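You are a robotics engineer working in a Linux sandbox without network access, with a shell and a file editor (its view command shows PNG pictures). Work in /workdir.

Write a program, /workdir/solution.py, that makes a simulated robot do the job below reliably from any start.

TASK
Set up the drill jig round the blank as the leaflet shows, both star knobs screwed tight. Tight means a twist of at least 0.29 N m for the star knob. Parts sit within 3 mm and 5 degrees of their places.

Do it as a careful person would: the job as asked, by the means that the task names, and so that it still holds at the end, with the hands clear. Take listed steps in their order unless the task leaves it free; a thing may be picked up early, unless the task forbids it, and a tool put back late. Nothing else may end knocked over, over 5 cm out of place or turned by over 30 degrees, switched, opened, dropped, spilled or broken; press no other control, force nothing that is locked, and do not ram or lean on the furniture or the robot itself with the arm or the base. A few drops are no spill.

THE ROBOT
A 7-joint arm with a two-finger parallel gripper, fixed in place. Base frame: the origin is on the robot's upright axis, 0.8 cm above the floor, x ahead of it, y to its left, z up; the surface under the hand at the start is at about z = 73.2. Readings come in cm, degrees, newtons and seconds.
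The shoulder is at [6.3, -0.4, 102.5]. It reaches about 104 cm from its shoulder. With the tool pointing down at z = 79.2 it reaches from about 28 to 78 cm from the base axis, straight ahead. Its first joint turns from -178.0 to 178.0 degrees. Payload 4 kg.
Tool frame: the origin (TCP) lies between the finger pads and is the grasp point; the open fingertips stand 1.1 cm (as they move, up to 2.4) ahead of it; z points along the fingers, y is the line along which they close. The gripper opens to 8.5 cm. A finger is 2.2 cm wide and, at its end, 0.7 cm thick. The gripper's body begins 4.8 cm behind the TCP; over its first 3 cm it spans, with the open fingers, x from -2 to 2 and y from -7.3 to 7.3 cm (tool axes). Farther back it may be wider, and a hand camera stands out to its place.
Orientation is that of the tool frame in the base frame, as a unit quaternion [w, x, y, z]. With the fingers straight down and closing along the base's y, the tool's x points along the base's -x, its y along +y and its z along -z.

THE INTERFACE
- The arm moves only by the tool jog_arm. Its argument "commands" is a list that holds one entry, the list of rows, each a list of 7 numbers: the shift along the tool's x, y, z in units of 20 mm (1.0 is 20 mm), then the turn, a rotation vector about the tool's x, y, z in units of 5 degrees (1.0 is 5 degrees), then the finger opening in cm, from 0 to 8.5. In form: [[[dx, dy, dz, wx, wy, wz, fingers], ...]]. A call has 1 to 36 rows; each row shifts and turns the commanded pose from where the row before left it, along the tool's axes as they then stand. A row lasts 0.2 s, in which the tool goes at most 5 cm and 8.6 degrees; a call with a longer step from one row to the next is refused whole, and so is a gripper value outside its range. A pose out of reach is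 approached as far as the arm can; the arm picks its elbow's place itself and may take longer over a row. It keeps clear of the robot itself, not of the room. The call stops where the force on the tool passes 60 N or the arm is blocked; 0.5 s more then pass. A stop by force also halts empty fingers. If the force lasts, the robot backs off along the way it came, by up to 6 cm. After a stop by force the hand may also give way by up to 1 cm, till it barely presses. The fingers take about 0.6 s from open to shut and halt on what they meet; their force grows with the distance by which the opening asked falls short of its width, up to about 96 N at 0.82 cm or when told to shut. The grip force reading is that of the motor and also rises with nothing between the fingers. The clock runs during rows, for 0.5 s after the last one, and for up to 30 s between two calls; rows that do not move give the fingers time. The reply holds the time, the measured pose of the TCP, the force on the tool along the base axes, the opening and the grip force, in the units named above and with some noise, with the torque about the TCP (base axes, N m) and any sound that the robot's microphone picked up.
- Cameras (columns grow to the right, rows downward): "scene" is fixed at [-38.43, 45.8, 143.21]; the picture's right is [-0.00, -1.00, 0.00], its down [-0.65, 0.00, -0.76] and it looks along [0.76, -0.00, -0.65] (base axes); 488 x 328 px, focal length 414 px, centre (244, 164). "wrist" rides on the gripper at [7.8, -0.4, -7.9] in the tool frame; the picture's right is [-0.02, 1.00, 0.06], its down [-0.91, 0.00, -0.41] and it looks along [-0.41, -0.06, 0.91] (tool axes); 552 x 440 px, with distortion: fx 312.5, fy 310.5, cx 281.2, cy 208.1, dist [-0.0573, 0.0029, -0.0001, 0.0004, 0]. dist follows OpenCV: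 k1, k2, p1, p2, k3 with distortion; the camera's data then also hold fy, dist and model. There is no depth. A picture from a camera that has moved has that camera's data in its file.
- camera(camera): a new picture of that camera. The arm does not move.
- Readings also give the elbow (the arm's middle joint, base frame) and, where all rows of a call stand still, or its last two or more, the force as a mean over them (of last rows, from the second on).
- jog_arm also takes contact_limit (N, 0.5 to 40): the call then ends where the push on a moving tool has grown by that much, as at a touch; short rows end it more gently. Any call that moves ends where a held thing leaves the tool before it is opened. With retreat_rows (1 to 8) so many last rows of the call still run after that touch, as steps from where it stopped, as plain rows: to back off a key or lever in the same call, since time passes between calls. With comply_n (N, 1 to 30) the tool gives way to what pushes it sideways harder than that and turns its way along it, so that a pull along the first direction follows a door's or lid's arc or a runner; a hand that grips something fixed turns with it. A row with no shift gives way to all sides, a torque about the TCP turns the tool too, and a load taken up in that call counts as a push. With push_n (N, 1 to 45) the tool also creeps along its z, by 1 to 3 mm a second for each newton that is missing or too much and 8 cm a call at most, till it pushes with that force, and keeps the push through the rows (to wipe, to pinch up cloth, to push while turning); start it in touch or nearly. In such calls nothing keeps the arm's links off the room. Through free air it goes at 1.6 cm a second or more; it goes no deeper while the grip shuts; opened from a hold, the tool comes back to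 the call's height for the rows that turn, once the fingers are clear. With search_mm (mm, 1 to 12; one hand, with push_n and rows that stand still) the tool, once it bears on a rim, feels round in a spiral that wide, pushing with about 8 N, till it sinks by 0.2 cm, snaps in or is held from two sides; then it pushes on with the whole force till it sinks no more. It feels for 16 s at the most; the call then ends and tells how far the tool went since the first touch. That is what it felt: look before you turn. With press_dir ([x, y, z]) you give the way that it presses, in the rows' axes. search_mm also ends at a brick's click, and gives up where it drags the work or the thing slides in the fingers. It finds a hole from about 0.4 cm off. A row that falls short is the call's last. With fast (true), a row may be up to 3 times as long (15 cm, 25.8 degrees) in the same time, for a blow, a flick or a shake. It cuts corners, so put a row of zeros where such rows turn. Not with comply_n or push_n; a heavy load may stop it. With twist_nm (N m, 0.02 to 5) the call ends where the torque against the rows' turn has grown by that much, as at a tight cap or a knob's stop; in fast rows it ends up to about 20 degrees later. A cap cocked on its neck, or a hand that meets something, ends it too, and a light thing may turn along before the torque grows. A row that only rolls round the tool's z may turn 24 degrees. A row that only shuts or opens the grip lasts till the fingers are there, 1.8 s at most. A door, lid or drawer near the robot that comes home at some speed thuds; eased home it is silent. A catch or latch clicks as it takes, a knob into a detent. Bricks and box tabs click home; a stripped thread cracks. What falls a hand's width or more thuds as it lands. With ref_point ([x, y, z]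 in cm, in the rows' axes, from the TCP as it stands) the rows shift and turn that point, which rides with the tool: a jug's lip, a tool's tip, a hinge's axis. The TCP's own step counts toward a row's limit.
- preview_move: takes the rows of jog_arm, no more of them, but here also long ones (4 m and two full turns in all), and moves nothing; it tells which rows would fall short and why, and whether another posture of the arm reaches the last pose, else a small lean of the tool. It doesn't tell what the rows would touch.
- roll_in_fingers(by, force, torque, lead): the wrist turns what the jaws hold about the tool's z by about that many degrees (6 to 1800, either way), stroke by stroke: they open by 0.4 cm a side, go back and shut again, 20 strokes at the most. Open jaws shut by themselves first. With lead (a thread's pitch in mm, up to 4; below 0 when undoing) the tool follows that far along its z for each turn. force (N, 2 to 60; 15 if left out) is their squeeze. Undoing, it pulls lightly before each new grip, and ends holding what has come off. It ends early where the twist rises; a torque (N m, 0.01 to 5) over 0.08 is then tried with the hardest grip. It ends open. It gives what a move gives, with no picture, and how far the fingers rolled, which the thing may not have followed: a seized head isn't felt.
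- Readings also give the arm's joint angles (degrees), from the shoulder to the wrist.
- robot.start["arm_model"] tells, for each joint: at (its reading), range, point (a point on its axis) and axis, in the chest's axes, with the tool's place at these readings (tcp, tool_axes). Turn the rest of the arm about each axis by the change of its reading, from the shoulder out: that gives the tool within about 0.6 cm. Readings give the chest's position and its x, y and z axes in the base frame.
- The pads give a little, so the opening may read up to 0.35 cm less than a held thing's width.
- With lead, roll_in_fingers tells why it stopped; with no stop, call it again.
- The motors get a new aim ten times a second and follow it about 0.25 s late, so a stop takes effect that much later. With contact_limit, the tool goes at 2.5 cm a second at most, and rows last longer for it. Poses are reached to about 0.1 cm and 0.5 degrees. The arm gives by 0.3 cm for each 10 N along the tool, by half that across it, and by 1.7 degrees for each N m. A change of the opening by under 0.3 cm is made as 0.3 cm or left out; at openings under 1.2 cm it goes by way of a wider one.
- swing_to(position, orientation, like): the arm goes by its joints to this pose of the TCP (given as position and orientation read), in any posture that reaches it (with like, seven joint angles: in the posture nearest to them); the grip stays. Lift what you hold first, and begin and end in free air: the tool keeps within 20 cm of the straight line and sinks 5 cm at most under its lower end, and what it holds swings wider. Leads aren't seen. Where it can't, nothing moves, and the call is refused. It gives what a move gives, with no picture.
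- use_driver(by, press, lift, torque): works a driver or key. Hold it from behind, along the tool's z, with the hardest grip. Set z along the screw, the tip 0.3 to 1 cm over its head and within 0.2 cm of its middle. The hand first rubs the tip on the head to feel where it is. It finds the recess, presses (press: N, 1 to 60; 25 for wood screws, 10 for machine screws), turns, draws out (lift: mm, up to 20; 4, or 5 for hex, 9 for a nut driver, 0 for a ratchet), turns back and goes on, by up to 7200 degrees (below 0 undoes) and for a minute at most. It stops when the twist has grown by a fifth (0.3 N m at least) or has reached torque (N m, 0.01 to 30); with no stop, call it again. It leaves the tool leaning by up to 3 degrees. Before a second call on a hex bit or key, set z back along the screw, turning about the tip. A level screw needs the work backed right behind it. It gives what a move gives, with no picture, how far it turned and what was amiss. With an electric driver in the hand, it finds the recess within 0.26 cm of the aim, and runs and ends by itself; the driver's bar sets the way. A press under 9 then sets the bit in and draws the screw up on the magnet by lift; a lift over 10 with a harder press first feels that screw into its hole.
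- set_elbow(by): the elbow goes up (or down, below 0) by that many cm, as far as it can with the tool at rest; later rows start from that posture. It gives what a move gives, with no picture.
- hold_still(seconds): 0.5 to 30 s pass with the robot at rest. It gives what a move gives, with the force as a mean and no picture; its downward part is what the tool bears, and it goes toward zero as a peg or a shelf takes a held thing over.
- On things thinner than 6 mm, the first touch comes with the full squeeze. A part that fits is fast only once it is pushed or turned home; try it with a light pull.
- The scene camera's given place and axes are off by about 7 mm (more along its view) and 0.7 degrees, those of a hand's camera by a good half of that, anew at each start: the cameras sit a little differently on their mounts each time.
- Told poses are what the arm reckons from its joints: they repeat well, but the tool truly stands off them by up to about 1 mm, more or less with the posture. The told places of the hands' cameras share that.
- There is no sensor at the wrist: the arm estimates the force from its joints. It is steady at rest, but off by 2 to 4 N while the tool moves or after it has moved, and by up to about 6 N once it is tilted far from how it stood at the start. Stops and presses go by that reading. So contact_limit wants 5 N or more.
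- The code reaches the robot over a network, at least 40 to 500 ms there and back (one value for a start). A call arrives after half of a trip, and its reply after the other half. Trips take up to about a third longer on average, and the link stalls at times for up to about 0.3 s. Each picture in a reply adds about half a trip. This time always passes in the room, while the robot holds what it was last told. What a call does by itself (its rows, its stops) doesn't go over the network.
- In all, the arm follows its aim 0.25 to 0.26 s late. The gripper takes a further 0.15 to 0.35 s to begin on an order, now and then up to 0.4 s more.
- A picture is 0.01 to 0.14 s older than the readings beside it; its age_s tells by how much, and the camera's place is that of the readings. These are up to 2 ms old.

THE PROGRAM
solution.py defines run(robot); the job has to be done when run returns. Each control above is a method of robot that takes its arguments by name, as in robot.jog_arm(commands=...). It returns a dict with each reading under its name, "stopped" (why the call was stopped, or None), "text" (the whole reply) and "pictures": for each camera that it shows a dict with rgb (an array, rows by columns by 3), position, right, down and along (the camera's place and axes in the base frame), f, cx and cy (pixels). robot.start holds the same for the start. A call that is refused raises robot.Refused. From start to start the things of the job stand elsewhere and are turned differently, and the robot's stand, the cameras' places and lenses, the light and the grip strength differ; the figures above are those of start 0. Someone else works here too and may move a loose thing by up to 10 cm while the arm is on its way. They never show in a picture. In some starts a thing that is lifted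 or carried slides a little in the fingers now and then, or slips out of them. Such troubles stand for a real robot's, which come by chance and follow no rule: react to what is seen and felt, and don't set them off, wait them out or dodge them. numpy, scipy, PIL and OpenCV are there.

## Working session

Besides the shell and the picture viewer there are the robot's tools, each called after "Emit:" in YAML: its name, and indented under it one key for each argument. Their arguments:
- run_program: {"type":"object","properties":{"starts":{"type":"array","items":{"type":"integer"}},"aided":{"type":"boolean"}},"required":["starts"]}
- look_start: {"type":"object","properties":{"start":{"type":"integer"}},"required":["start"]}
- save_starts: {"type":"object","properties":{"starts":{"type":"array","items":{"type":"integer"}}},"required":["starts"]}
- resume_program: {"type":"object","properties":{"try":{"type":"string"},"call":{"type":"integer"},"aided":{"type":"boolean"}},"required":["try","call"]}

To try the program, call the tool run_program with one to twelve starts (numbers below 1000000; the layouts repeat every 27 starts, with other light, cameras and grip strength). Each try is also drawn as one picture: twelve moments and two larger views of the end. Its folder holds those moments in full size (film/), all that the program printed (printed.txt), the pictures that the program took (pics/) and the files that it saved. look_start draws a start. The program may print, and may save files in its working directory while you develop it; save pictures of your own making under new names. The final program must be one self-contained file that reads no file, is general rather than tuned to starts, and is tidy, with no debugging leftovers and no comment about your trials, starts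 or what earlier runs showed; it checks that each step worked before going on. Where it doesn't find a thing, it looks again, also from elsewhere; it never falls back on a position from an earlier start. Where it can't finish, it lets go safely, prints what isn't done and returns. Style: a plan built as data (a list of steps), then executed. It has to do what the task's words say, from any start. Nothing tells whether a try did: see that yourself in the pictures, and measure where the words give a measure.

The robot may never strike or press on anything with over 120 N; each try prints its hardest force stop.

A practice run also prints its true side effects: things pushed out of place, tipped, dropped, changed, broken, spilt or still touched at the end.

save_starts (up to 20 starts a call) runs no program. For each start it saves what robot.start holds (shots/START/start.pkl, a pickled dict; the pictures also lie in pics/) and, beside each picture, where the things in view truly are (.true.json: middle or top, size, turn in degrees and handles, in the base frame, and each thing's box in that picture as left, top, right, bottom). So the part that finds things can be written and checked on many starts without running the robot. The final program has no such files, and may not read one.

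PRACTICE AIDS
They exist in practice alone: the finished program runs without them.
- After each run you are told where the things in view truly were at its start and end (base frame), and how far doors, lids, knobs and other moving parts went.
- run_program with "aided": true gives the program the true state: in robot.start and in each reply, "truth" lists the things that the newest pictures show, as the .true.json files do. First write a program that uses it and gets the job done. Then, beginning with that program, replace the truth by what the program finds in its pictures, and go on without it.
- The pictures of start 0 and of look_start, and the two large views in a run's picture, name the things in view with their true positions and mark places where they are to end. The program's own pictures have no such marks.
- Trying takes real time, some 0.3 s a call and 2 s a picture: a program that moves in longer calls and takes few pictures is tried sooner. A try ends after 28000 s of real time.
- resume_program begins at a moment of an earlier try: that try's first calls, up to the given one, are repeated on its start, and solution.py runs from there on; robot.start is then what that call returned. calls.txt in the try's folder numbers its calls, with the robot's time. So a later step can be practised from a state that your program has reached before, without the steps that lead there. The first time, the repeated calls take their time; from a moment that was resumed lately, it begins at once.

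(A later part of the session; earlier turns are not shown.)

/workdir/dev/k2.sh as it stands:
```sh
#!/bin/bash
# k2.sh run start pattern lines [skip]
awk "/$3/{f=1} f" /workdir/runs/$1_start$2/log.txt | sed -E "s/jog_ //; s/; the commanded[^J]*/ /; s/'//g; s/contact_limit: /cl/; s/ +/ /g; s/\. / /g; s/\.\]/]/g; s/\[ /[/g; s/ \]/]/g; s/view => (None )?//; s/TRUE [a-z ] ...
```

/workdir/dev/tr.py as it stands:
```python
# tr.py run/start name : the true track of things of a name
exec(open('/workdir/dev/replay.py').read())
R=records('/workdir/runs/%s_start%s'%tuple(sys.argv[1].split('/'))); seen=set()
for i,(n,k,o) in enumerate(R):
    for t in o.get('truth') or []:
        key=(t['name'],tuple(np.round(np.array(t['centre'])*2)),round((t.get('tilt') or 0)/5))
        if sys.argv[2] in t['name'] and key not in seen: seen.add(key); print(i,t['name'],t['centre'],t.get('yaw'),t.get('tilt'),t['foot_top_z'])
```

Emit:
run_program:
  starts: [100,101,102,103,104,105,106,107,108,109,110,149]
  aided: true

```text
start 100: the program ran to its end; ended at 1008 s after 355 calls; force stops 0; side effects: none; picture: runs/018_start100/film.png
truly, at the start (base frame, cm): jig base middle [40.9, 44.8, 77.1], turned -45.0 degrees; locating pin middle [55.6, 15.5, 75.2], turned 85.0 degrees; rest button middle [26.9, 53.7, 74.7], turned 179.0 degrees; locating pin middle [29.4, 76.8, 75.2], turned -121.0 degrees; rest button middle [17.0, 62.0, 74.7], turned -65.0 degrees; aluminium blank middle [24.5, 66.1, 74.2], turned -29.0 degrees; bush plate middle [30.7, 35.8, 75.2], turned -40.0 degrees; gold drill bush middle [34.3, 60.3, 74.7], turned -72.0 degrees; black drill bush middle [35.0, 40.2, 74.7], turned -166.0 degrees; black drill bush middle [32.3, 56.1,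 74.7], turned -140.0 degrees; gold drill bush middle [42.5, 19.7, 74.7], turned -59.0 degrees; spacer middle [31.8, 42.6, 75.0], turned 97.0 degrees; thick washer middle [52.6, 34.4, 75.3], turned 116.0 degrees; spacer middle [69.0, 27.8, 75.0], turned 164.0 degrees; thick washer middle [57.9, 29.1, 75.3], turned 142.0 degrees; star knob middle [41.9, 54.9, 75.1], turned 178.0 degrees
truly, at the end (base frame, cm): 
The jig is set up and both knobs are tight.

start 101: the program ran to its end; ended at 1099 s after 383 calls; force stops 0; side effects: dj rest on the floor; picture: runs/018_start101/film.png
truly, at the start (base frame, cm): jig base middle [31.7, 52.9, 77.2], turned -61.0 degrees; locating pin middle [25.8, 72.0, 75.2], turned 177.0 degrees; rest button middle [14.9, 56.6, 74.8], turned 42.0 degrees; locating pin middle [6.3, 65.8, 75.2], turned -108.0 degrees; rest button middle [26.3, 82.6, 74.8], turned -153.0 degrees; aluminium blank middle [19.6, 71.0, 74.2], turned -47.0 degrees; bush plate middle [22.8, 40.7, 75.4], turned 113.0 degrees; gold drill bush middle [37.3, 60.1, 74.8], turned 166.0 degrees; black drill bush middle [58.1, 39.6, 74.8], turned 140.0 degrees; black drill bush middle [15.7, 63.0, 74.8], turned 176.0 degrees; gold drill bush middle [21.7, 79.2, 74.8], turned 103.0 degrees; spacer middle [53.3, 38.0, 75.1], turned 96.0 degrees; thick washer middle [34.1, 34.2, 75.5], turned -5.0 degrees; spacer middle [24.6, 51.3, 75.1], turned -51.0 degrees; thick washer middle [41.6, 31.2, 75.5], turned 160.0 degrees; star knob middle [41.5, 55.5, 75.2], turned -128.0 degrees
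truly, at the end (base frame, cm): jig base middle [31.6, 53.0, 77.2], turned -61.0 degrees; aluminium blank middle [31.7, 53.0, 77.1], turned -61.0 degrees; bush plate middle [31.6, 53.0, 78.7], turned 119.0 degrees; gold drill bush middle [33.6, 49.5, 79.2], turned -134.0 degrees; black drill bush middle [31.0, 54.2, 79.2], turned -134.0 degrees; black drill bush middle [32.3, 51.8, 79.2], turned -151.0 degrees; gold drill bush middle [29.7, 56.5, 79.2], turned 90.0 degrees; thick washer middle [35.8, 45.4, 79.4], turned -5.0 degrees; spacer middle [35.8, 45.5, 76.8], turned 21.0 degrees; thick washer middle [27.4, 60.5, 79.4], turned 179.0 degrees; star knob middle [35.8, 45.5, 81.2], turned 123.0 degrees; star knob middle [27.5, 60.5, 81.2], turned -148.0 degrees; drill jig leaflet middle [48.1, 68.3, 86.8], turned -44.0 degrees; pin rail middle [4.5, 61.0, 74.3], turned -46.0 degrees; washer pegs middle [37.9, 32.7, 74.7], turned -21.0 degrees
Picture 6 of the leaflet: the bush plate left the fingers.
The jig is set up and both knobs are tight.

start 102: the program ran to its end; ended at 957 s after 328 calls; force stops 0; side effects: none; picture: runs/018_start102/film.png
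truly, at the start (base frame, cm): jig base middle [51.4, 40.3, 78.1], turned -58.0 degrees; locating pin middle [23.9, 61.3, 76.2], turned -124.0 degrees; rest button middle [70.2, 22.1, 75.7], turned 87.0 degrees; locating pin middle [25.6, 58.4, 76.2], turned 50.0 degrees; rest button middle [68.6, 27.2, 75.7], turned -16.0 degrees; aluminium blank middle [35.6, 63.5, 75.1], turned 123.0 degrees; bush plate middle [38.3, 33.7, 76.3], turned 127.0 degrees; gold drill bush middle [33.2, 55.0, 75.7], turned -159.0 degrees; black drill bush middle [14.4, 53.6, 75.7], turned 134.0 degrees; black drill bush middle [55.1, 13.8, 75.7], turned -94.0 degrees; gold drill bush middle [40.9, 41.2, 75.7], turned -12.0 degrees; spacer middle [31.0, 59.4, 76.0], turned -25.0 degrees; thick washer middle [62.9, 25.4, 76.3], turned -56.0 degrees; spacer middle [36.8, 47.2, 76.0], turned -136.0 degrees; thick washer middle [64.8, 17.9, 76.3], turned -104.0 degrees; star knob middle [56.3, 8.4, 76.1], turned -56.0 degrees
truly, at the end (base frame, cm): jig base middle [51.4, 40.3, 78.1], turned -58.0 degrees; aluminium blank middle [51.4, 40.3, 78.1], turned -58.0 degrees; bush plate middle [51.3, 40.3, 79.7], turned 122.0 degrees; gold drill bush middle [49.2, 43.8, 80.2], turned -173.0 degrees; black drill bush middle [50.6, 41.5, 80.2], turned -175.0 degrees; black drill bush middle [52.0, 39.2, 80.2], turned -31.0 degrees; gold drill bush middle [53.6, 36.9, 80.2], turned -25.0 degrees; thick washer middle [56.0, 32.8, 80.5], turned 18.0 degrees; thick washer middle [46.7, 47.8, 80.5], turned -57.0 degrees; star knob middle [46.7, 47.8, 82.3], turned -131.0 degrees; star knob middle [56.0, 32.8, 82.3], turned -108.0 degrees; drill jig leaflet middle [66.4, 56.1, 87.1], turned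 -50.0 degrees; plate rest middle [37.8, 34.8, 75.2], turned -42.0 degrees; pin rail middle [23.3, 51.2, 75.2], turned -50.0 degrees; washer pegs middle [63.9, 21.7, 75.5], turned -77.0 degrees
The jig is set up and both knobs are tight.

start 103: the program ran to its end; ended at 1040 s after 330 calls; force stops 0; side effects: none; picture: runs/018_start103/film.png
truly, at the start (base frame, cm): jig base middle [47.0, 50.8, 77.4], turned 121.0 degrees; locating pin middle [16.3, 66.4, 75.5], turned -75.0 degrees; rest button middle [59.4, 33.9, 75.0], turned 82.0 degrees; locating pin middle [23.3, 48.7, 75.5], turned -149.0 degrees; rest button middle [44.8, 37.5, 75.0], turned -76.0 degrees; aluminium blank middle [27.8, 75.3, 74.4], turned -46.0 degrees; bush plate middle [37.0, 33.4, 75.6], turned -54.0 degrees; gold drill bush middle [27.3, 58.4, 75.0], turned -17.0 degrees; black drill bush middle [21.0, 60.7, 75.0], turned -10.0 degrees; black drill bush middle [47.9, 24.7, 75.0], turned 129.0 degrees; gold drill bush middle [37.3, 66.7, 75.0], turned 46.0 degrees; spacer middle [21.5, 65.7, 75.3], turned -143.0 degrees; thick washer middle [50.4, 28.7, 75.6], turned -40.0 degrees; spacer middle [70.5, 37.9, 75.3], turned -58.0 degrees; thick washer middle [57.5, 25.5, 75.6], turned 169.0 degrees; star knob middle [28.5, 48.4, 75.4], turned -30.0 degrees
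truly, at the end (base frame, cm): jig base middle [47.0, 50.8, 77.4], turned 121.0 degrees; aluminium blank middle [47.0, 50.8, 77.4], turned -59.0 degrees; bush plate middle [47.0, 50.9, 79.1], turned -59.0 degrees; gold drill bush middle [44.8, 54.4, 79.5], turned -38.0 degrees; black drill bush middle [46.3, 52.0, 79.5], turned 32.0 degrees; black drill bush middle [47.7, 49.7, 79.5], turned 171.0 degrees; gold drill bush middle [49.1, 47.3, 79.5], turned 23.0 degrees; spacer middle [42.3, 58.4, 77.1], turned -96.0 degrees; thick washer middle [51.6, 43.2, 79.8], turned -51.0 degrees; thick washer middle [42.3, 58.4, 79.8], turned -167.0 degrees; star knob middle [51.6, 43.3, 81.6], turned 137.0 degrees; star knob middle [42.4, 58.4, 81.6], turned -149.0 degrees; drill jig leaflet middle [57.4, 66.7, 88.0], turned -46.0 degrees; plate rest middle [37.1, 36.0, 74.5], turned -61.0 degrees; pin rail middle [14.0, 58.1, 75.6], turned -52.0 degrees; washer pegs middle [53.9, 27.1, 74.8], turned -25.0 degrees
The jig is set up and both knobs are tight.

start 104: the program ran to its end; ended at 1291 s after 584 calls; force stops 0; side effects: none; picture: runs/018_start104/film.png
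truly, at the start (base frame, cm): jig base middle [43.2, 48.6, 78.2], turned -54.0 degrees; locating pin middle [36.1, 42.5, 76.2], turned 168.0 degrees; rest button middle [48.4, 19.8, 75.7], turned -19.0 degrees; locating pin middle [24.1, 73.6, 76.2], turned 166.0 degrees; rest button middle [19.1, 70.3, 75.7], turned 26.0 degrees; aluminium blank middle [30.5, 73.0, 75.1], turned -63.0 degrees; bush plate middle [34.0, 33.2, 76.1], turned 125.0 degrees; gold drill bush middle [28.3, 65.4, 75.7], turned 178.0 degrees; black drill bush middle [58.9, 37.9, 75.7], turned 113.0 degrees; black drill bush middle [22.2, 45.2, 75.7], turned -22.0 degrees; gold drill bush middle [43.5, 61.5, 75.7], turned -59.0 degrees; spacer middle [25.2, 60.0, 76.0], turned -153.0 degrees; thick washer middle [54.9, 29.8, 76.3], turned 122.0 degrees; spacer middle [28.2, 52.2, 76.0], turned 126.0 degrees; thick washer middle [57.1, 21.8, 76.3], turned 84.0 degrees; star knob middle [54.6, 46.8, 76.1], turned 127.0 degrees
truly, at the end (base frame, cm): jig base middle [43.2, 48.6, 78.2], turned -54.0 degrees; rest button middle [44.6, 49.7, 76.4], turned -6.0 degrees; aluminium blank middle [43.2, 48.6, 78.2], turned -54.0 degrees; bush plate middle [43.2, 48.6, 79.9], turned 126.0 degrees; gold drill bush middle [40.6, 52.2, 80.4], turned 170.0 degrees; black drill bush middle [57.7, 44.8, 75.7], turned 132.0 degrees; black drill bush middle [44.0, 47.5, 80.4], turned 111.0 degrees; gold drill bush middle [45.8, 45.1, 80.4], turned -80.0 degrees; spacer middle [37.7, 56.1, 77.9], turned -100.0 degrees; thick washer middle [54.9, 29.8, 76.3], turned 122.0 degrees; thick washer middle [57.1, 21.8, 76.3], turned 84.0 degrees; star knob middle [54.6, 46.8, 76.1], turned 127.0 degrees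; star knob middle [41.0, 36.9, 76.1], turned 134.0 degrees; drill jig leaflet middle [60.7, 60.5, 88.2], turned -51.0 degrees; washer pegs middle [56.0, 25.8, 75.5], turned -77.0 degrees; plate rest middle [33.6, 35.1, 75.0], turned -45.0 degrees
Picture 7 of the leaflet: the black bush left the fingers.
Picture 7 of the leaflet: the black bush is not where it was.
Picture 7 of the leaflet: the fingers missed the black bush.
Picture 7 of the leaflet: no black bush is in sight.
Picture 7 of the leaflet: no black bush is in sight.
Picture 7 of the leaflet: no black bush is in sight.
Picture 7 of the leaflet: no black bush is in sight.
Picture 7 of the leaflet: the black bush is not where it was.
Picture 7 of the leaflet: no black bush is in sight.
Picture 7 of the leaflet: no black bush is in sight.
Picture 7 of the leaflet: no black bush is in sight.
Stopped. Not fitted: black bush, washer, washer, star knob, star knob

start 105: the program ran to its end; ended at 1064 s after 387 calls; force stops 0; side effects: none; picture: runs/018_start105/film.png
truly, at the start (base frame, cm): jig base middle [57.5, 32.6, 77.7], turned -70.0 degrees; locating pin middle [71.2, 5.5, 75.7], turned -47.0 degrees; rest button middle [45.5, 45.0, 75.3], turned -105.0 degrees; locating pin middle [45.9, 39.3, 75.7], turned 99.0 degrees; rest button middle [45.8, 61.2, 75.3], turned -62.0 degrees; aluminium blank middle [53.8, 52.1, 74.7], turned -43.0 degrees; bush plate middle [43.4, 26.5, 75.9], turned 100.0 degrees; gold drill bush middle [67.4, 63.0, 75.3], turned -152.0 degrees; black drill bush middle [39.2, 38.3, 75.3], turned -157.0 degrees; black drill bush middle [35.0, 48.6, 75.3], turned -14.0 degrees; gold drill bush middle [84.0, 11.1, 75.3], turned -46.0 degrees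; spacer middle [64.5, 14.7, 75.6], turned -154.0 degrees; thick washer middle [54.7, 10.5, 75.8], turned 97.0 degrees; spacer middle [47.2, 50.8, 75.6], turned 30.0 degrees; thick washer middle [57.5, 2.8, 75.8], turned -84.0 degrees; star knob middle [50.5, 2.0, 75.7], turned 154.0 degrees
truly, at the end (base frame, cm): jig base middle [57.1, 32.5, 77.7], turned -69.0 degrees; aluminium blank middle [57.2, 32.5, 77.6], turned -69.0 degrees; bush plate middle [57.2, 32.5, 79.3], turned 111.0 degrees; gold drill bush middle [58.6, 28.7, 79.7], turned 153.0 degrees; black drill bush middle [57.6, 31.2, 79.7], turned -93.0 degrees; black drill bush middle [56.7, 33.8, 79.7], turned -130.0 degrees; gold drill bush middle [55.7, 36.3, 79.7], turned -24.0 degrees; spacer middle [60.3, 24.3, 77.3], turned -59.0 degrees; thick washer middle [60.2, 24.3, 80.0], turned 132.0 degrees; thick washer middle [54.0, 40.7, 80.0], turned -24.0 degrees; star knob middle [54.0, 40.7, 81.8], turned 39.0 degrees; star knob middle [60.3, 24.3, 81.8], turned -116.0 degrees; plate rest middle [46.0, 25.7, 74.8], turned -75.0 degrees; pin rail middle [38.9, 51.8, 75.9], turned -75.0 degrees; drill jig leaflet middle [78.4, 40.9, 86.7], turned -74.0 degrees; washer pegs middle [56.1, 6.7, 75.0], turned -70.0 degrees
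The jig is set up and both knobs are tight.

start 106: the program ran to its end; ended at 1268 s after 399 calls; force stops 0; side effects: dj rest on the floor; picture: runs/018_start106/film.png
truly, at the start (base frame, cm): jig base middle [49.7, 42.7, 78.5], turned -49.0 degrees; locating pin middle [18.7, 58.9, 76.6], turned -153.0 degrees; rest button middle [38.9, 40.8, 76.1], turned 10.0 degrees; locating pin middle [26.0, 40.6, 76.6], turned 57.0 degrees; rest button middle [70.2, 23.3, 76.1], turned 113.0 degrees; aluminium blank middle [36.5, 56.3, 75.6], turned -136.0 degrees; bush plate middle [36.6, 33.3, 76.7], turned -54.0 degrees; gold drill bush middle [46.4, 24.3, 76.1], turned -73.0 degrees; black drill bush middle [36.9, 45.3, 76.1], turned 173.0 degrees; black drill bush middle [30.0, 66.5, 76.1], turned 66.0 degrees; gold drill bush middle [40.3, 69.5, 76.1], turned -154.0 degrees; spacer middle [26.8, 54.9, 76.4], turned 165.0 degrees; thick washer middle [56.3, 26.7, 76.7], turned -5.0 degrees; spacer middle [31.0, 61.0, 76.4], turned -129.0 degrees; thick washer middle [63.6, 24.9, 76.7], turned -20.0 degrees; star knob middle [55.6, 13.3, 76.5], turned -33.0 degrees
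truly, at the end (base frame, cm): 
Picture 5 of the leaflet: the spacer is not where it was.
Picture 9 of the leaflet: the jig is not where it was.
The jig is set up and both knobs are tight.

start 107: the program ran to its end; ended at 1027 s after 362 calls; force stops 0; side effects: none; picture: runs/018_start107/film.png
truly, at the start (base frame, cm): jig base middle [57.8, 30.2, 78.6], turned -37.0 degrees; locating pin middle [50.1, 10.4, 76.6], turned -10.0 degrees; rest button middle [57.6, 10.2, 76.1], turned 12.0 degrees; locating pin middle [80.8, 17.7, 76.6], turned 95.0 degrees; rest button middle [38.1, 51.2, 76.1], turned -148.0 degrees; aluminium blank middle [52.6, 67.3, 75.6], turned 21.0 degrees; bush plate middle [40.2, 28.2, 76.6], turned 140.0 degrees; gold drill bush middle [54.8, 20.9, 76.1], turned 22.0 degrees; black drill bush middle [41.3, 42.5, 76.1], turned -71.0 degrees; black drill bush middle [41.3, 58.7, 76.1], turned -45.0 degrees; gold drill bush middle [41.8, 48.0, 76.1], turned -139.0 degrees; spacer middle [57.7, 2.1, 76.4], turned 57.0 degrees; thick washer middle [68.9, 17.7, 76.8], turned -58.0 degrees; spacer middle [51.8, 53.4, 76.4], turned 32.0 degrees; thick washer middle [71.6, 10.1, 76.8], turned -98.0 degrees; star knob middle [48.7, 45.5, 76.5], turned -4.0 degrees
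truly, at the end (base frame, cm): jig base middle [58.1, 30.2, 78.6], turned -41.0 degrees; aluminium blank middle [58.2, 30.2, 78.5], turned -41.0 degrees; bush plate middle [58.1, 30.3, 80.2], turned 139.0 degrees; gold drill bush middle [61.2, 27.6, 80.6], turned 17.0 degrees; black drill bush middle [59.1, 29.4, 80.6], turned -160.0 degrees; black drill bush middle [57.0, 31.2, 80.6], turned -144.0 degrees; gold drill bush middle [54.9, 32.9, 80.6], turned -158.0 degrees; thick washer middle [64.8, 24.5, 80.9], turned -60.0 degrees; thick washer middle [51.4, 36.0, 80.9], turned -125.0 degrees; star knob middle [64.8, 24.4, 82.7], turned 42.0 degrees; star knob middle [51.4, 36.0, 82.7], turned 136.0 degrees; plate rest middle [42.4, 28.0, 75.6], turned -55.0 degrees; drill jig leaflet middle [72.6, 47.9, 87.6], turned -56.0 degrees; pin rail middle [28.0, 46.5, 76.7], turned -59.0 degrees; washer pegs middle [70.2, 14.0, 76.0], turned -70.0 degrees
The jig is set up and both knobs are tight.

start 108: the program ran to its end; ended at 1431 s after 450 calls; force stops 0; side effects: none; picture: runs/018_start108/film.png
truly, at the start (base frame, cm): jig base middle [42.3, 53.0, 76.7], turned -41.0 degrees; locating pin middle [69.6, 44.5, 74.8], turned -61.0 degrees; rest button middle [5.5, 62.1, 74.3], turned 57.0 degrees; locating pin middle [27.7, 57.7, 74.8], turned -15.0 degrees; rest button middle [56.0, 45.5, 74.3], turned -102.0 degrees; aluminium blank middle [15.4, 72.7, 73.8], turned 39.0 degrees; bush plate middle [36.2, 44.5, 74.9], turned 138.0 degrees; gold drill bush middle [26.8, 63.6, 74.3], turned -7.0 degrees; black drill bush middle [44.7, 30.4, 74.3], turned 65.0 degrees; black drill bush middle [49.2, 31.2, 74.3], turned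 178.0 degrees; gold drill bush middle [41.7, 63.1, 74.3], turned 85.0 degrees; spacer middle [41.2, 66.6, 74.7], turned -61.0 degrees; thick washer middle [51.3, 39.3, 75.0], turned 126.0 degrees; spacer middle [19.1, 64.9, 74.7], turned -161.0 degrees; thick washer middle [55.8, 32.2, 75.0], turned -77.0 degrees; star knob middle [28.1, 69.0, 74.7], turned -165.0 degrees
truly, at the end (base frame, cm): jig base middle [44.7, 53.6, 76.7], turned -102.0 degrees; aluminium blank middle [44.7, 53.6, 76.6], turned 78.0 degrees; bush plate middle [44.7, 53.6, 78.2], turned 78.0 degrees; gold drill bush middle [45.5, 57.4, 78.6], turned -86.0 degrees; black drill bush middle [45.0, 54.9, 78.6], turned 107.0 degrees; black drill bush middle [44.4, 52.3, 78.6], turned -138.0 degrees; gold drill bush middle [43.9, 49.8, 78.6], turned 18.0 degrees; spacer middle [43.0, 45.4, 76.3], turned 136.0 degrees; thick washer middle [42.9, 45.4, 78.9], turned 60.0 degrees; thick washer middle [46.4, 61.9, 78.9], turned -71.0 degrees; star knob middle [43.0, 45.4, 80.6], turned -105.0 degrees; star knob middle [46.4, 61.8, 80.6], turned -85.0 degrees; drill jig leaflet middle [54.9, 73.2, 86.9], turned -41.0 degrees; plate rest middle [35.3, 43.1, 73.9], turned -60.0 degrees; washer pegs middle [53.6, 35.8, 74.2], turned -57.0 degrees; pin rail middle [12.5, 60.8, 73.9], turned -41.0 degrees
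Picture 9 of the leaflet: the jig is not where it was.
Picture 9 of the leaflet: the jig is not where it was.
The jig is set up and both knobs are tight.

start 109: the program ran to its end; ended at 1496 s after 454 calls; force stops 0; side effects: none; picture: runs/018_start109/film.png
truly, at the start (base frame, cm): jig base middle [43.3, 42.0, 78.8], turned -34.0 degrees; locating pin middle [19.6, 55.8, 76.7], turned -147.0 degrees; rest button middle [8.2, 48.9, 76.2], turned 41.0 degrees; locating pin middle [38.8, 57.4, 76.7], turned 134.0 degrees; rest button middle [43.5, 32.0, 76.2], turned -40.0 degrees; aluminium blank middle [58.7, 24.3, 75.6], turned -38.0 degrees; bush plate middle [36.6, 30.4, 76.6], turned -41.0 degrees; gold drill bush middle [67.2, 18.8, 76.2], turned -5.0 degrees; black drill bush middle [53.4, 15.8, 76.2], turned -45.0 degrees; black drill bush middle [28.6, 56.9, 76.2], turned 87.0 degrees; gold drill bush middle [25.8, 53.8, 76.2], turned 45.0 degrees; spacer middle [22.5, 63.8, 76.5], turned 45.0 degrees; thick washer middle [34.5, 61.0, 76.6], turned -44.0 degrees; spacer middle [22.1, 59.2, 76.5], turned -154.0 degrees; thick washer middle [28.0, 66.8, 76.6], turned 126.0 degrees; star knob middle [59.6, 35.8, 76.6], turned 139.0 degrees
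truly, at the end (base frame, cm): jig base middle [43.3, 41.7, 78.8], turned -34.0 degrees; aluminium blank middle [43.4, 41.7, 78.8], turned -34.0 degrees; bush plate middle [43.3, 41.7, 80.6], turned -34.0 degrees; gold drill bush middle [39.6, 44.2, 81.1], turned 37.0 degrees; black drill bush middle [42.1, 42.5, 81.1], turned -88.0 degrees; black drill bush middle [44.6, 40.9, 81.1], turned -16.0 degrees; gold drill bush middle [47.1, 39.2, 81.1], turned 26.0 degrees; spacer middle [35.4, 47.1, 78.5], turned -13.0 degrees; thick washer middle [51.3, 36.3, 81.4], turned -99.0 degrees; thick washer middle [35.3, 47.1, 81.4], turned -170.0 degrees; star knob middle [51.3, 36.3, 83.4], turned 118.0 degrees; star knob middle [35.3, 47.1, 83.4], turned -26.0 degrees; pin rail middle [19.4, 48.0, 75.6], turned -44.0 degrees; plate rest middle [35.9, 30.9, 75.5], turned -43.0 degrees; washer pegs middle [31.2, 63.9, 75.8], turned 139.0 degrees; drill jig leaflet middle [59.0, 57.0, 88.8], turned -45.0 degrees
Picture 3 of the leaflet: the locating pin left the fingers.
Picture 3 of the leaflet: the locating pin left the fingers.
Picture 4 of the leaflet: the blank is not where it was.
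The jig is set up and both knobs are tight.

start 110: the program ran to its end; ended at 1013 s after 343 calls; force stops 0; side effects: none; picture: runs/018_start110/film.png
truly, at the start (base frame, cm): jig base middle [33.9, 54.3, 78.0], turned -47.0 degrees; locating pin middle [7.6, 76.2, 76.0], turned -172.0 degrees; rest button middle [41.8, 28.6, 75.4], turned -97.0 degrees; locating pin middle [16.1, 77.3, 76.0], turned -96.0 degrees; rest button middle [-4.0, 57.4, 75.4], turned 132.0 degrees; aluminium blank middle [46.5, 36.9, 74.9], turned 157.0 degrees; bush plate middle [21.4, 40.7, 75.9], turned 159.0 degrees; gold drill bush middle [14.7, 58.3, 75.4], turned -42.0 degrees; black drill bush middle [51.1, 43.9, 75.4], turned -33.0 degrees; black drill bush middle [11.5, 61.8, 75.4], turned -8.0 degrees; gold drill bush middle [20.1, 54.3, 75.4], turned -144.0 degrees; spacer middle [30.0, 45.7, 75.8], turned 52.0 degrees; thick washer middle [15.0, 65.8, 75.9], turned 136.0 degrees; spacer middle [35.0, 31.2, 75.8], turned 47.0 degrees; thick washer middle [9.4, 71.5, 75.9], turned -55.0 degrees; star knob middle [46.5, 23.8, 75.9], turned 35.0 degrees
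truly, at the end (base frame, cm): jig base middle [33.7, 53.9, 78.0], turned -48.0 degrees; aluminium blank middle [33.7, 53.9, 78.0], turned -48.0 degrees; bush plate middle [33.7, 53.9, 79.7], turned 132.0 degrees; gold drill bush middle [30.8, 57.2, 80.2], turned -65.0 degrees; black drill bush middle [34.6, 52.9, 80.2], turned 52.0 degrees; black drill bush middle [32.7, 55.0, 80.2], turned 87.0 degrees; gold drill bush middle [36.6, 50.7, 80.2], turned -158.0 degrees; thick washer middle [40.0, 46.9, 80.5], turned 158.0 degrees; thick washer middle [27.5, 60.9, 80.5], turned -24.0 degrees; star knob middle [27.5, 60.9, 82.4], turned -71.0 degrees; star knob middle [40.0, 46.9, 82.4], turned -166.0 degrees; drill jig leaflet middle [44.7, 69.7, 88.6], turned -37.0 degrees; washer pegs middle [12.2, 68.6, 75.1], turned 133.0 degrees; plate rest middle [22.3, 41.6, 74.8], turned -28.0 degrees; pin rail middle [3.7, 55.6, 74.9], turned -37.0 degrees
The jig is set up and both knobs are tight.

start 149: the program ran to its end; ended at 1149 s after 404 calls; force stops 0; side effects: none; picture: runs/018_start149/film.png
truly, at the start (base frame, cm): jig base middle [36.4, 63.3, 77.5], turned -44.0 degrees; locating pin middle [21.9, 64.5, 75.6], turned 9.0 degrees; rest button middle [42.0, 43.8, 75.1], turned 91.0 degrees; locating pin middle [36.1, 36.6, 75.6], turned 163.0 degrees; rest button middle [23.6, 74.4, 75.1], turned 56.0 degrees; aluminium blank middle [13.9, 76.6, 74.6], turned -28.0 degrees; bush plate middle [27.8, 46.4, 75.8], turned 141.0 degrees; gold drill bush middle [52.3, 30.7, 75.1], turned 151.0 degrees; black drill bush middle [45.2, 35.3, 75.1], turned 62.0 degrees; black drill bush middle [11.8, 65.3, 75.1], turned -161.0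 degrees; gold drill bush middle [16.3, 87.0, 75.1], turned -43.0 degrees; spacer middle [38.0, 46.5, 75.5], turned -32.0 degrees; thick washer middle [47.9, 41.6, 75.7], turned -31.0 degrees; spacer middle [57.1, 51.6, 75.5], turned -173.0 degrees; thick washer middle [54.9, 36.6, 75.7], turned 134.0 degrees; star knob middle [7.5, 70.1, 75.5], turned 88.0 degrees
truly, at the end (base frame, cm): jig base middle [36.4, 63.3, 77.5], turned -44.0 degrees; aluminium blank middle [36.4, 63.3, 77.5], turned -44.0 degrees; bush plate middle [36.4, 63.2, 79.1], turned 136.0 degrees; gold drill bush middle [33.5, 66.0, 79.5], turned -127.0 degrees; black drill bush middle [35.4, 64.2, 79.5], turned -23.0 degrees; black drill bush middle [37.3, 62.3, 79.5], turned -103.0 degrees; gold drill bush middle [39.3, 60.5, 79.5], turned -87.0 degrees; thick washer middle [42.6, 57.3, 79.8], turned 14.0 degrees; spacer middle [30.2, 69.3, 77.2], turned -97.0 degrees; thick washer middle [30.2, 69.2, 79.8], turned -155.0 degrees; star knob middle [30.2, 69.2, 81.6], turned 140.0 degrees; star knob middle [42.6, 57.3, 81.6], turned -166.0 degrees; drill jig leaflet middle [47.4, 77.2, 88.1], turned -36.0 degrees; plate rest middle [26.0, 47.5, 74.7], turned -33.0 degrees; pin rail middle [6.7, 62.1, 74.7], turned -36.0 degrees; washer pegs middle [51.4, 39.1, 75.0], turned -35.0 degrees
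Picture 2 of the leaflet: the rest button is not where it was.
The jig is set up and both knobs are tight.
```

```bash
cd /workdir; for s in 101 106; do dev/k2.sh 018 $s 'attempt #7' 16 | cut -c1-210; python3 dev/tr.py 018/$s 'plate rest' | head; done
```

```text
attempt #7:bush plate
pick <bush plate [22.78 40.7 75.02] y113.0 t0.0 m0.99> #7:bush plate
 refind <bush plate [22.72 40.76 75.02] y113.1 t0.0 m0.87> ERR [-.08 .06 .02] tilt 0 yaw 113.0
 205 t362 n4 g5.1 {cl12} -> <[22.73 40.86 80.48] [112.84 -.06 .1]> F[-1 -2 -2] M-.02] op5.19/0 J106,40]
 206 t364 n8 g5.1 {cl12} -> <[22.73 40.72 77.52] [113.26 .1 .06]> F[-1 -2 -1] M-.28] op5.19/0 J107,39]
 207 t366 n1 g0.0 -> <[22.74 40.72 77.51] [113.1 .1 .06]> F[-1 -1 -1] M-.31] op3.85/32 J107,39]
 close_on => None <bush plate [.04 0 2.49] y-.0 t179.9 m0.87>
insert #7:bush plate
 208 t368 n17 g0.0 -> <[24.74 45.62 81.22] [115.32 -.09 .35]> F[-1 -2 -2] M-.12] op0.00/22 stopped in row 7: the held thing left the tool J94,42]
PRINT Picture 6 of the leaflet: the bush plate left the fingers.
let_go
 209 t369 n1 g1.1 -> <[24.74 45.63 81.22] [115.32 -.03 .25]> F[-1 -2 -2] M-.18] op1.08/0 J94,42]
 210 t371 n6 g1.1 -> <[24.74 45.62 91.7] [115.32 .04 .16]> F[-1 -1 -3] M-.1] op1.08/0 J88,43]
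 inspect => <bush plate [24.53 44.04 73.58] y113.1 t0.0 m1.00> ERR [-.07 .04 -.12] tilt 0 yaw 113.0
 survey => None 
attempt #7:bush plate
attempt #7:bush plate
pick <bush plate [36.66 33.17 76.22] y126.2 t0.0 m1.00> #7:bush plate
 refind <bush plate [36.63 33.25 76.22] y126.1 t0.0 m0.96> ERR [.03 -.05 .02] tilt 0 yaw -54.0
 206 t435 n5 g5.2 {cl12} -> <[36.68 33.18 81.65] [125.74 .26 0]> F[1 -0 1] M0.2] op5.21/0 J103,62]
 207 t437 n8 g5.2 {cl12} -> <[36.6 33.32 78.66] [126.1 .05 -.1]> F[-0 -0 -1] M0.23] op5.21/0 J104,60]
 208 t439 n1 g0.0 -> <[36.63 33.27 78.72] [126.1 -.26 -0]> F[1 1 -1] M0.19] op3.84/76 J104,60]
 close_on => None <bush plate [-.01 -0 2.5] y0.0 t179.7 m0.96>
insert #7:bush plate
 209 t444 n18 g0.0 -> <[49.66 42.7 85.53] [131.23 -.26 .01]> F[0 -0 -6] M0.19] op3.84/76 J63,75]
 see_held<bush plate [49.65 42.71 83.05] y131.2 t0.1 m0.92>ERR [-.05 .01 .05] tilt 0 yaw -49.0
 track_jig <jig base [49.77 42.62 74.99] y130.9 t0.0 m0.98> ERR [-.03 -.08 -.01] tilt 0 yaw -49.0
 211 t445 n1 g0.0 -> <[49.86 42.57 85.3] [130.71 -.26 .01]> F[-0 1 -6] M0.17] op3.84/76 J63,75]
 212 t449 n15 g0.0 {cl8} -> <[49.81 42.66 83.31] [130.82 -.15 .06]> F[-1 2 -5] M0.04] op3.84/76 J64,74]
 213 t453 n16 g0.0 {cl12} -> <[49.79 42.65 82.13] [130.82 -.15 .06]> F[0 2 -5] M0.35] op3.84/76 as was asked J65,74]
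 214 t454 n1 g4.9 -> <[49.84 42.61 82.14] [130.82 -.15 .06]> F[1 0 -0] M0.15] op4.92/0 J65,74]
 215 t456 n4 g4.9 -> <[49.82 42.57 86.62] [130.82 -.15 .06]> F[-0 -1 -1] M0.05] op4.92/0 J62,75]
```

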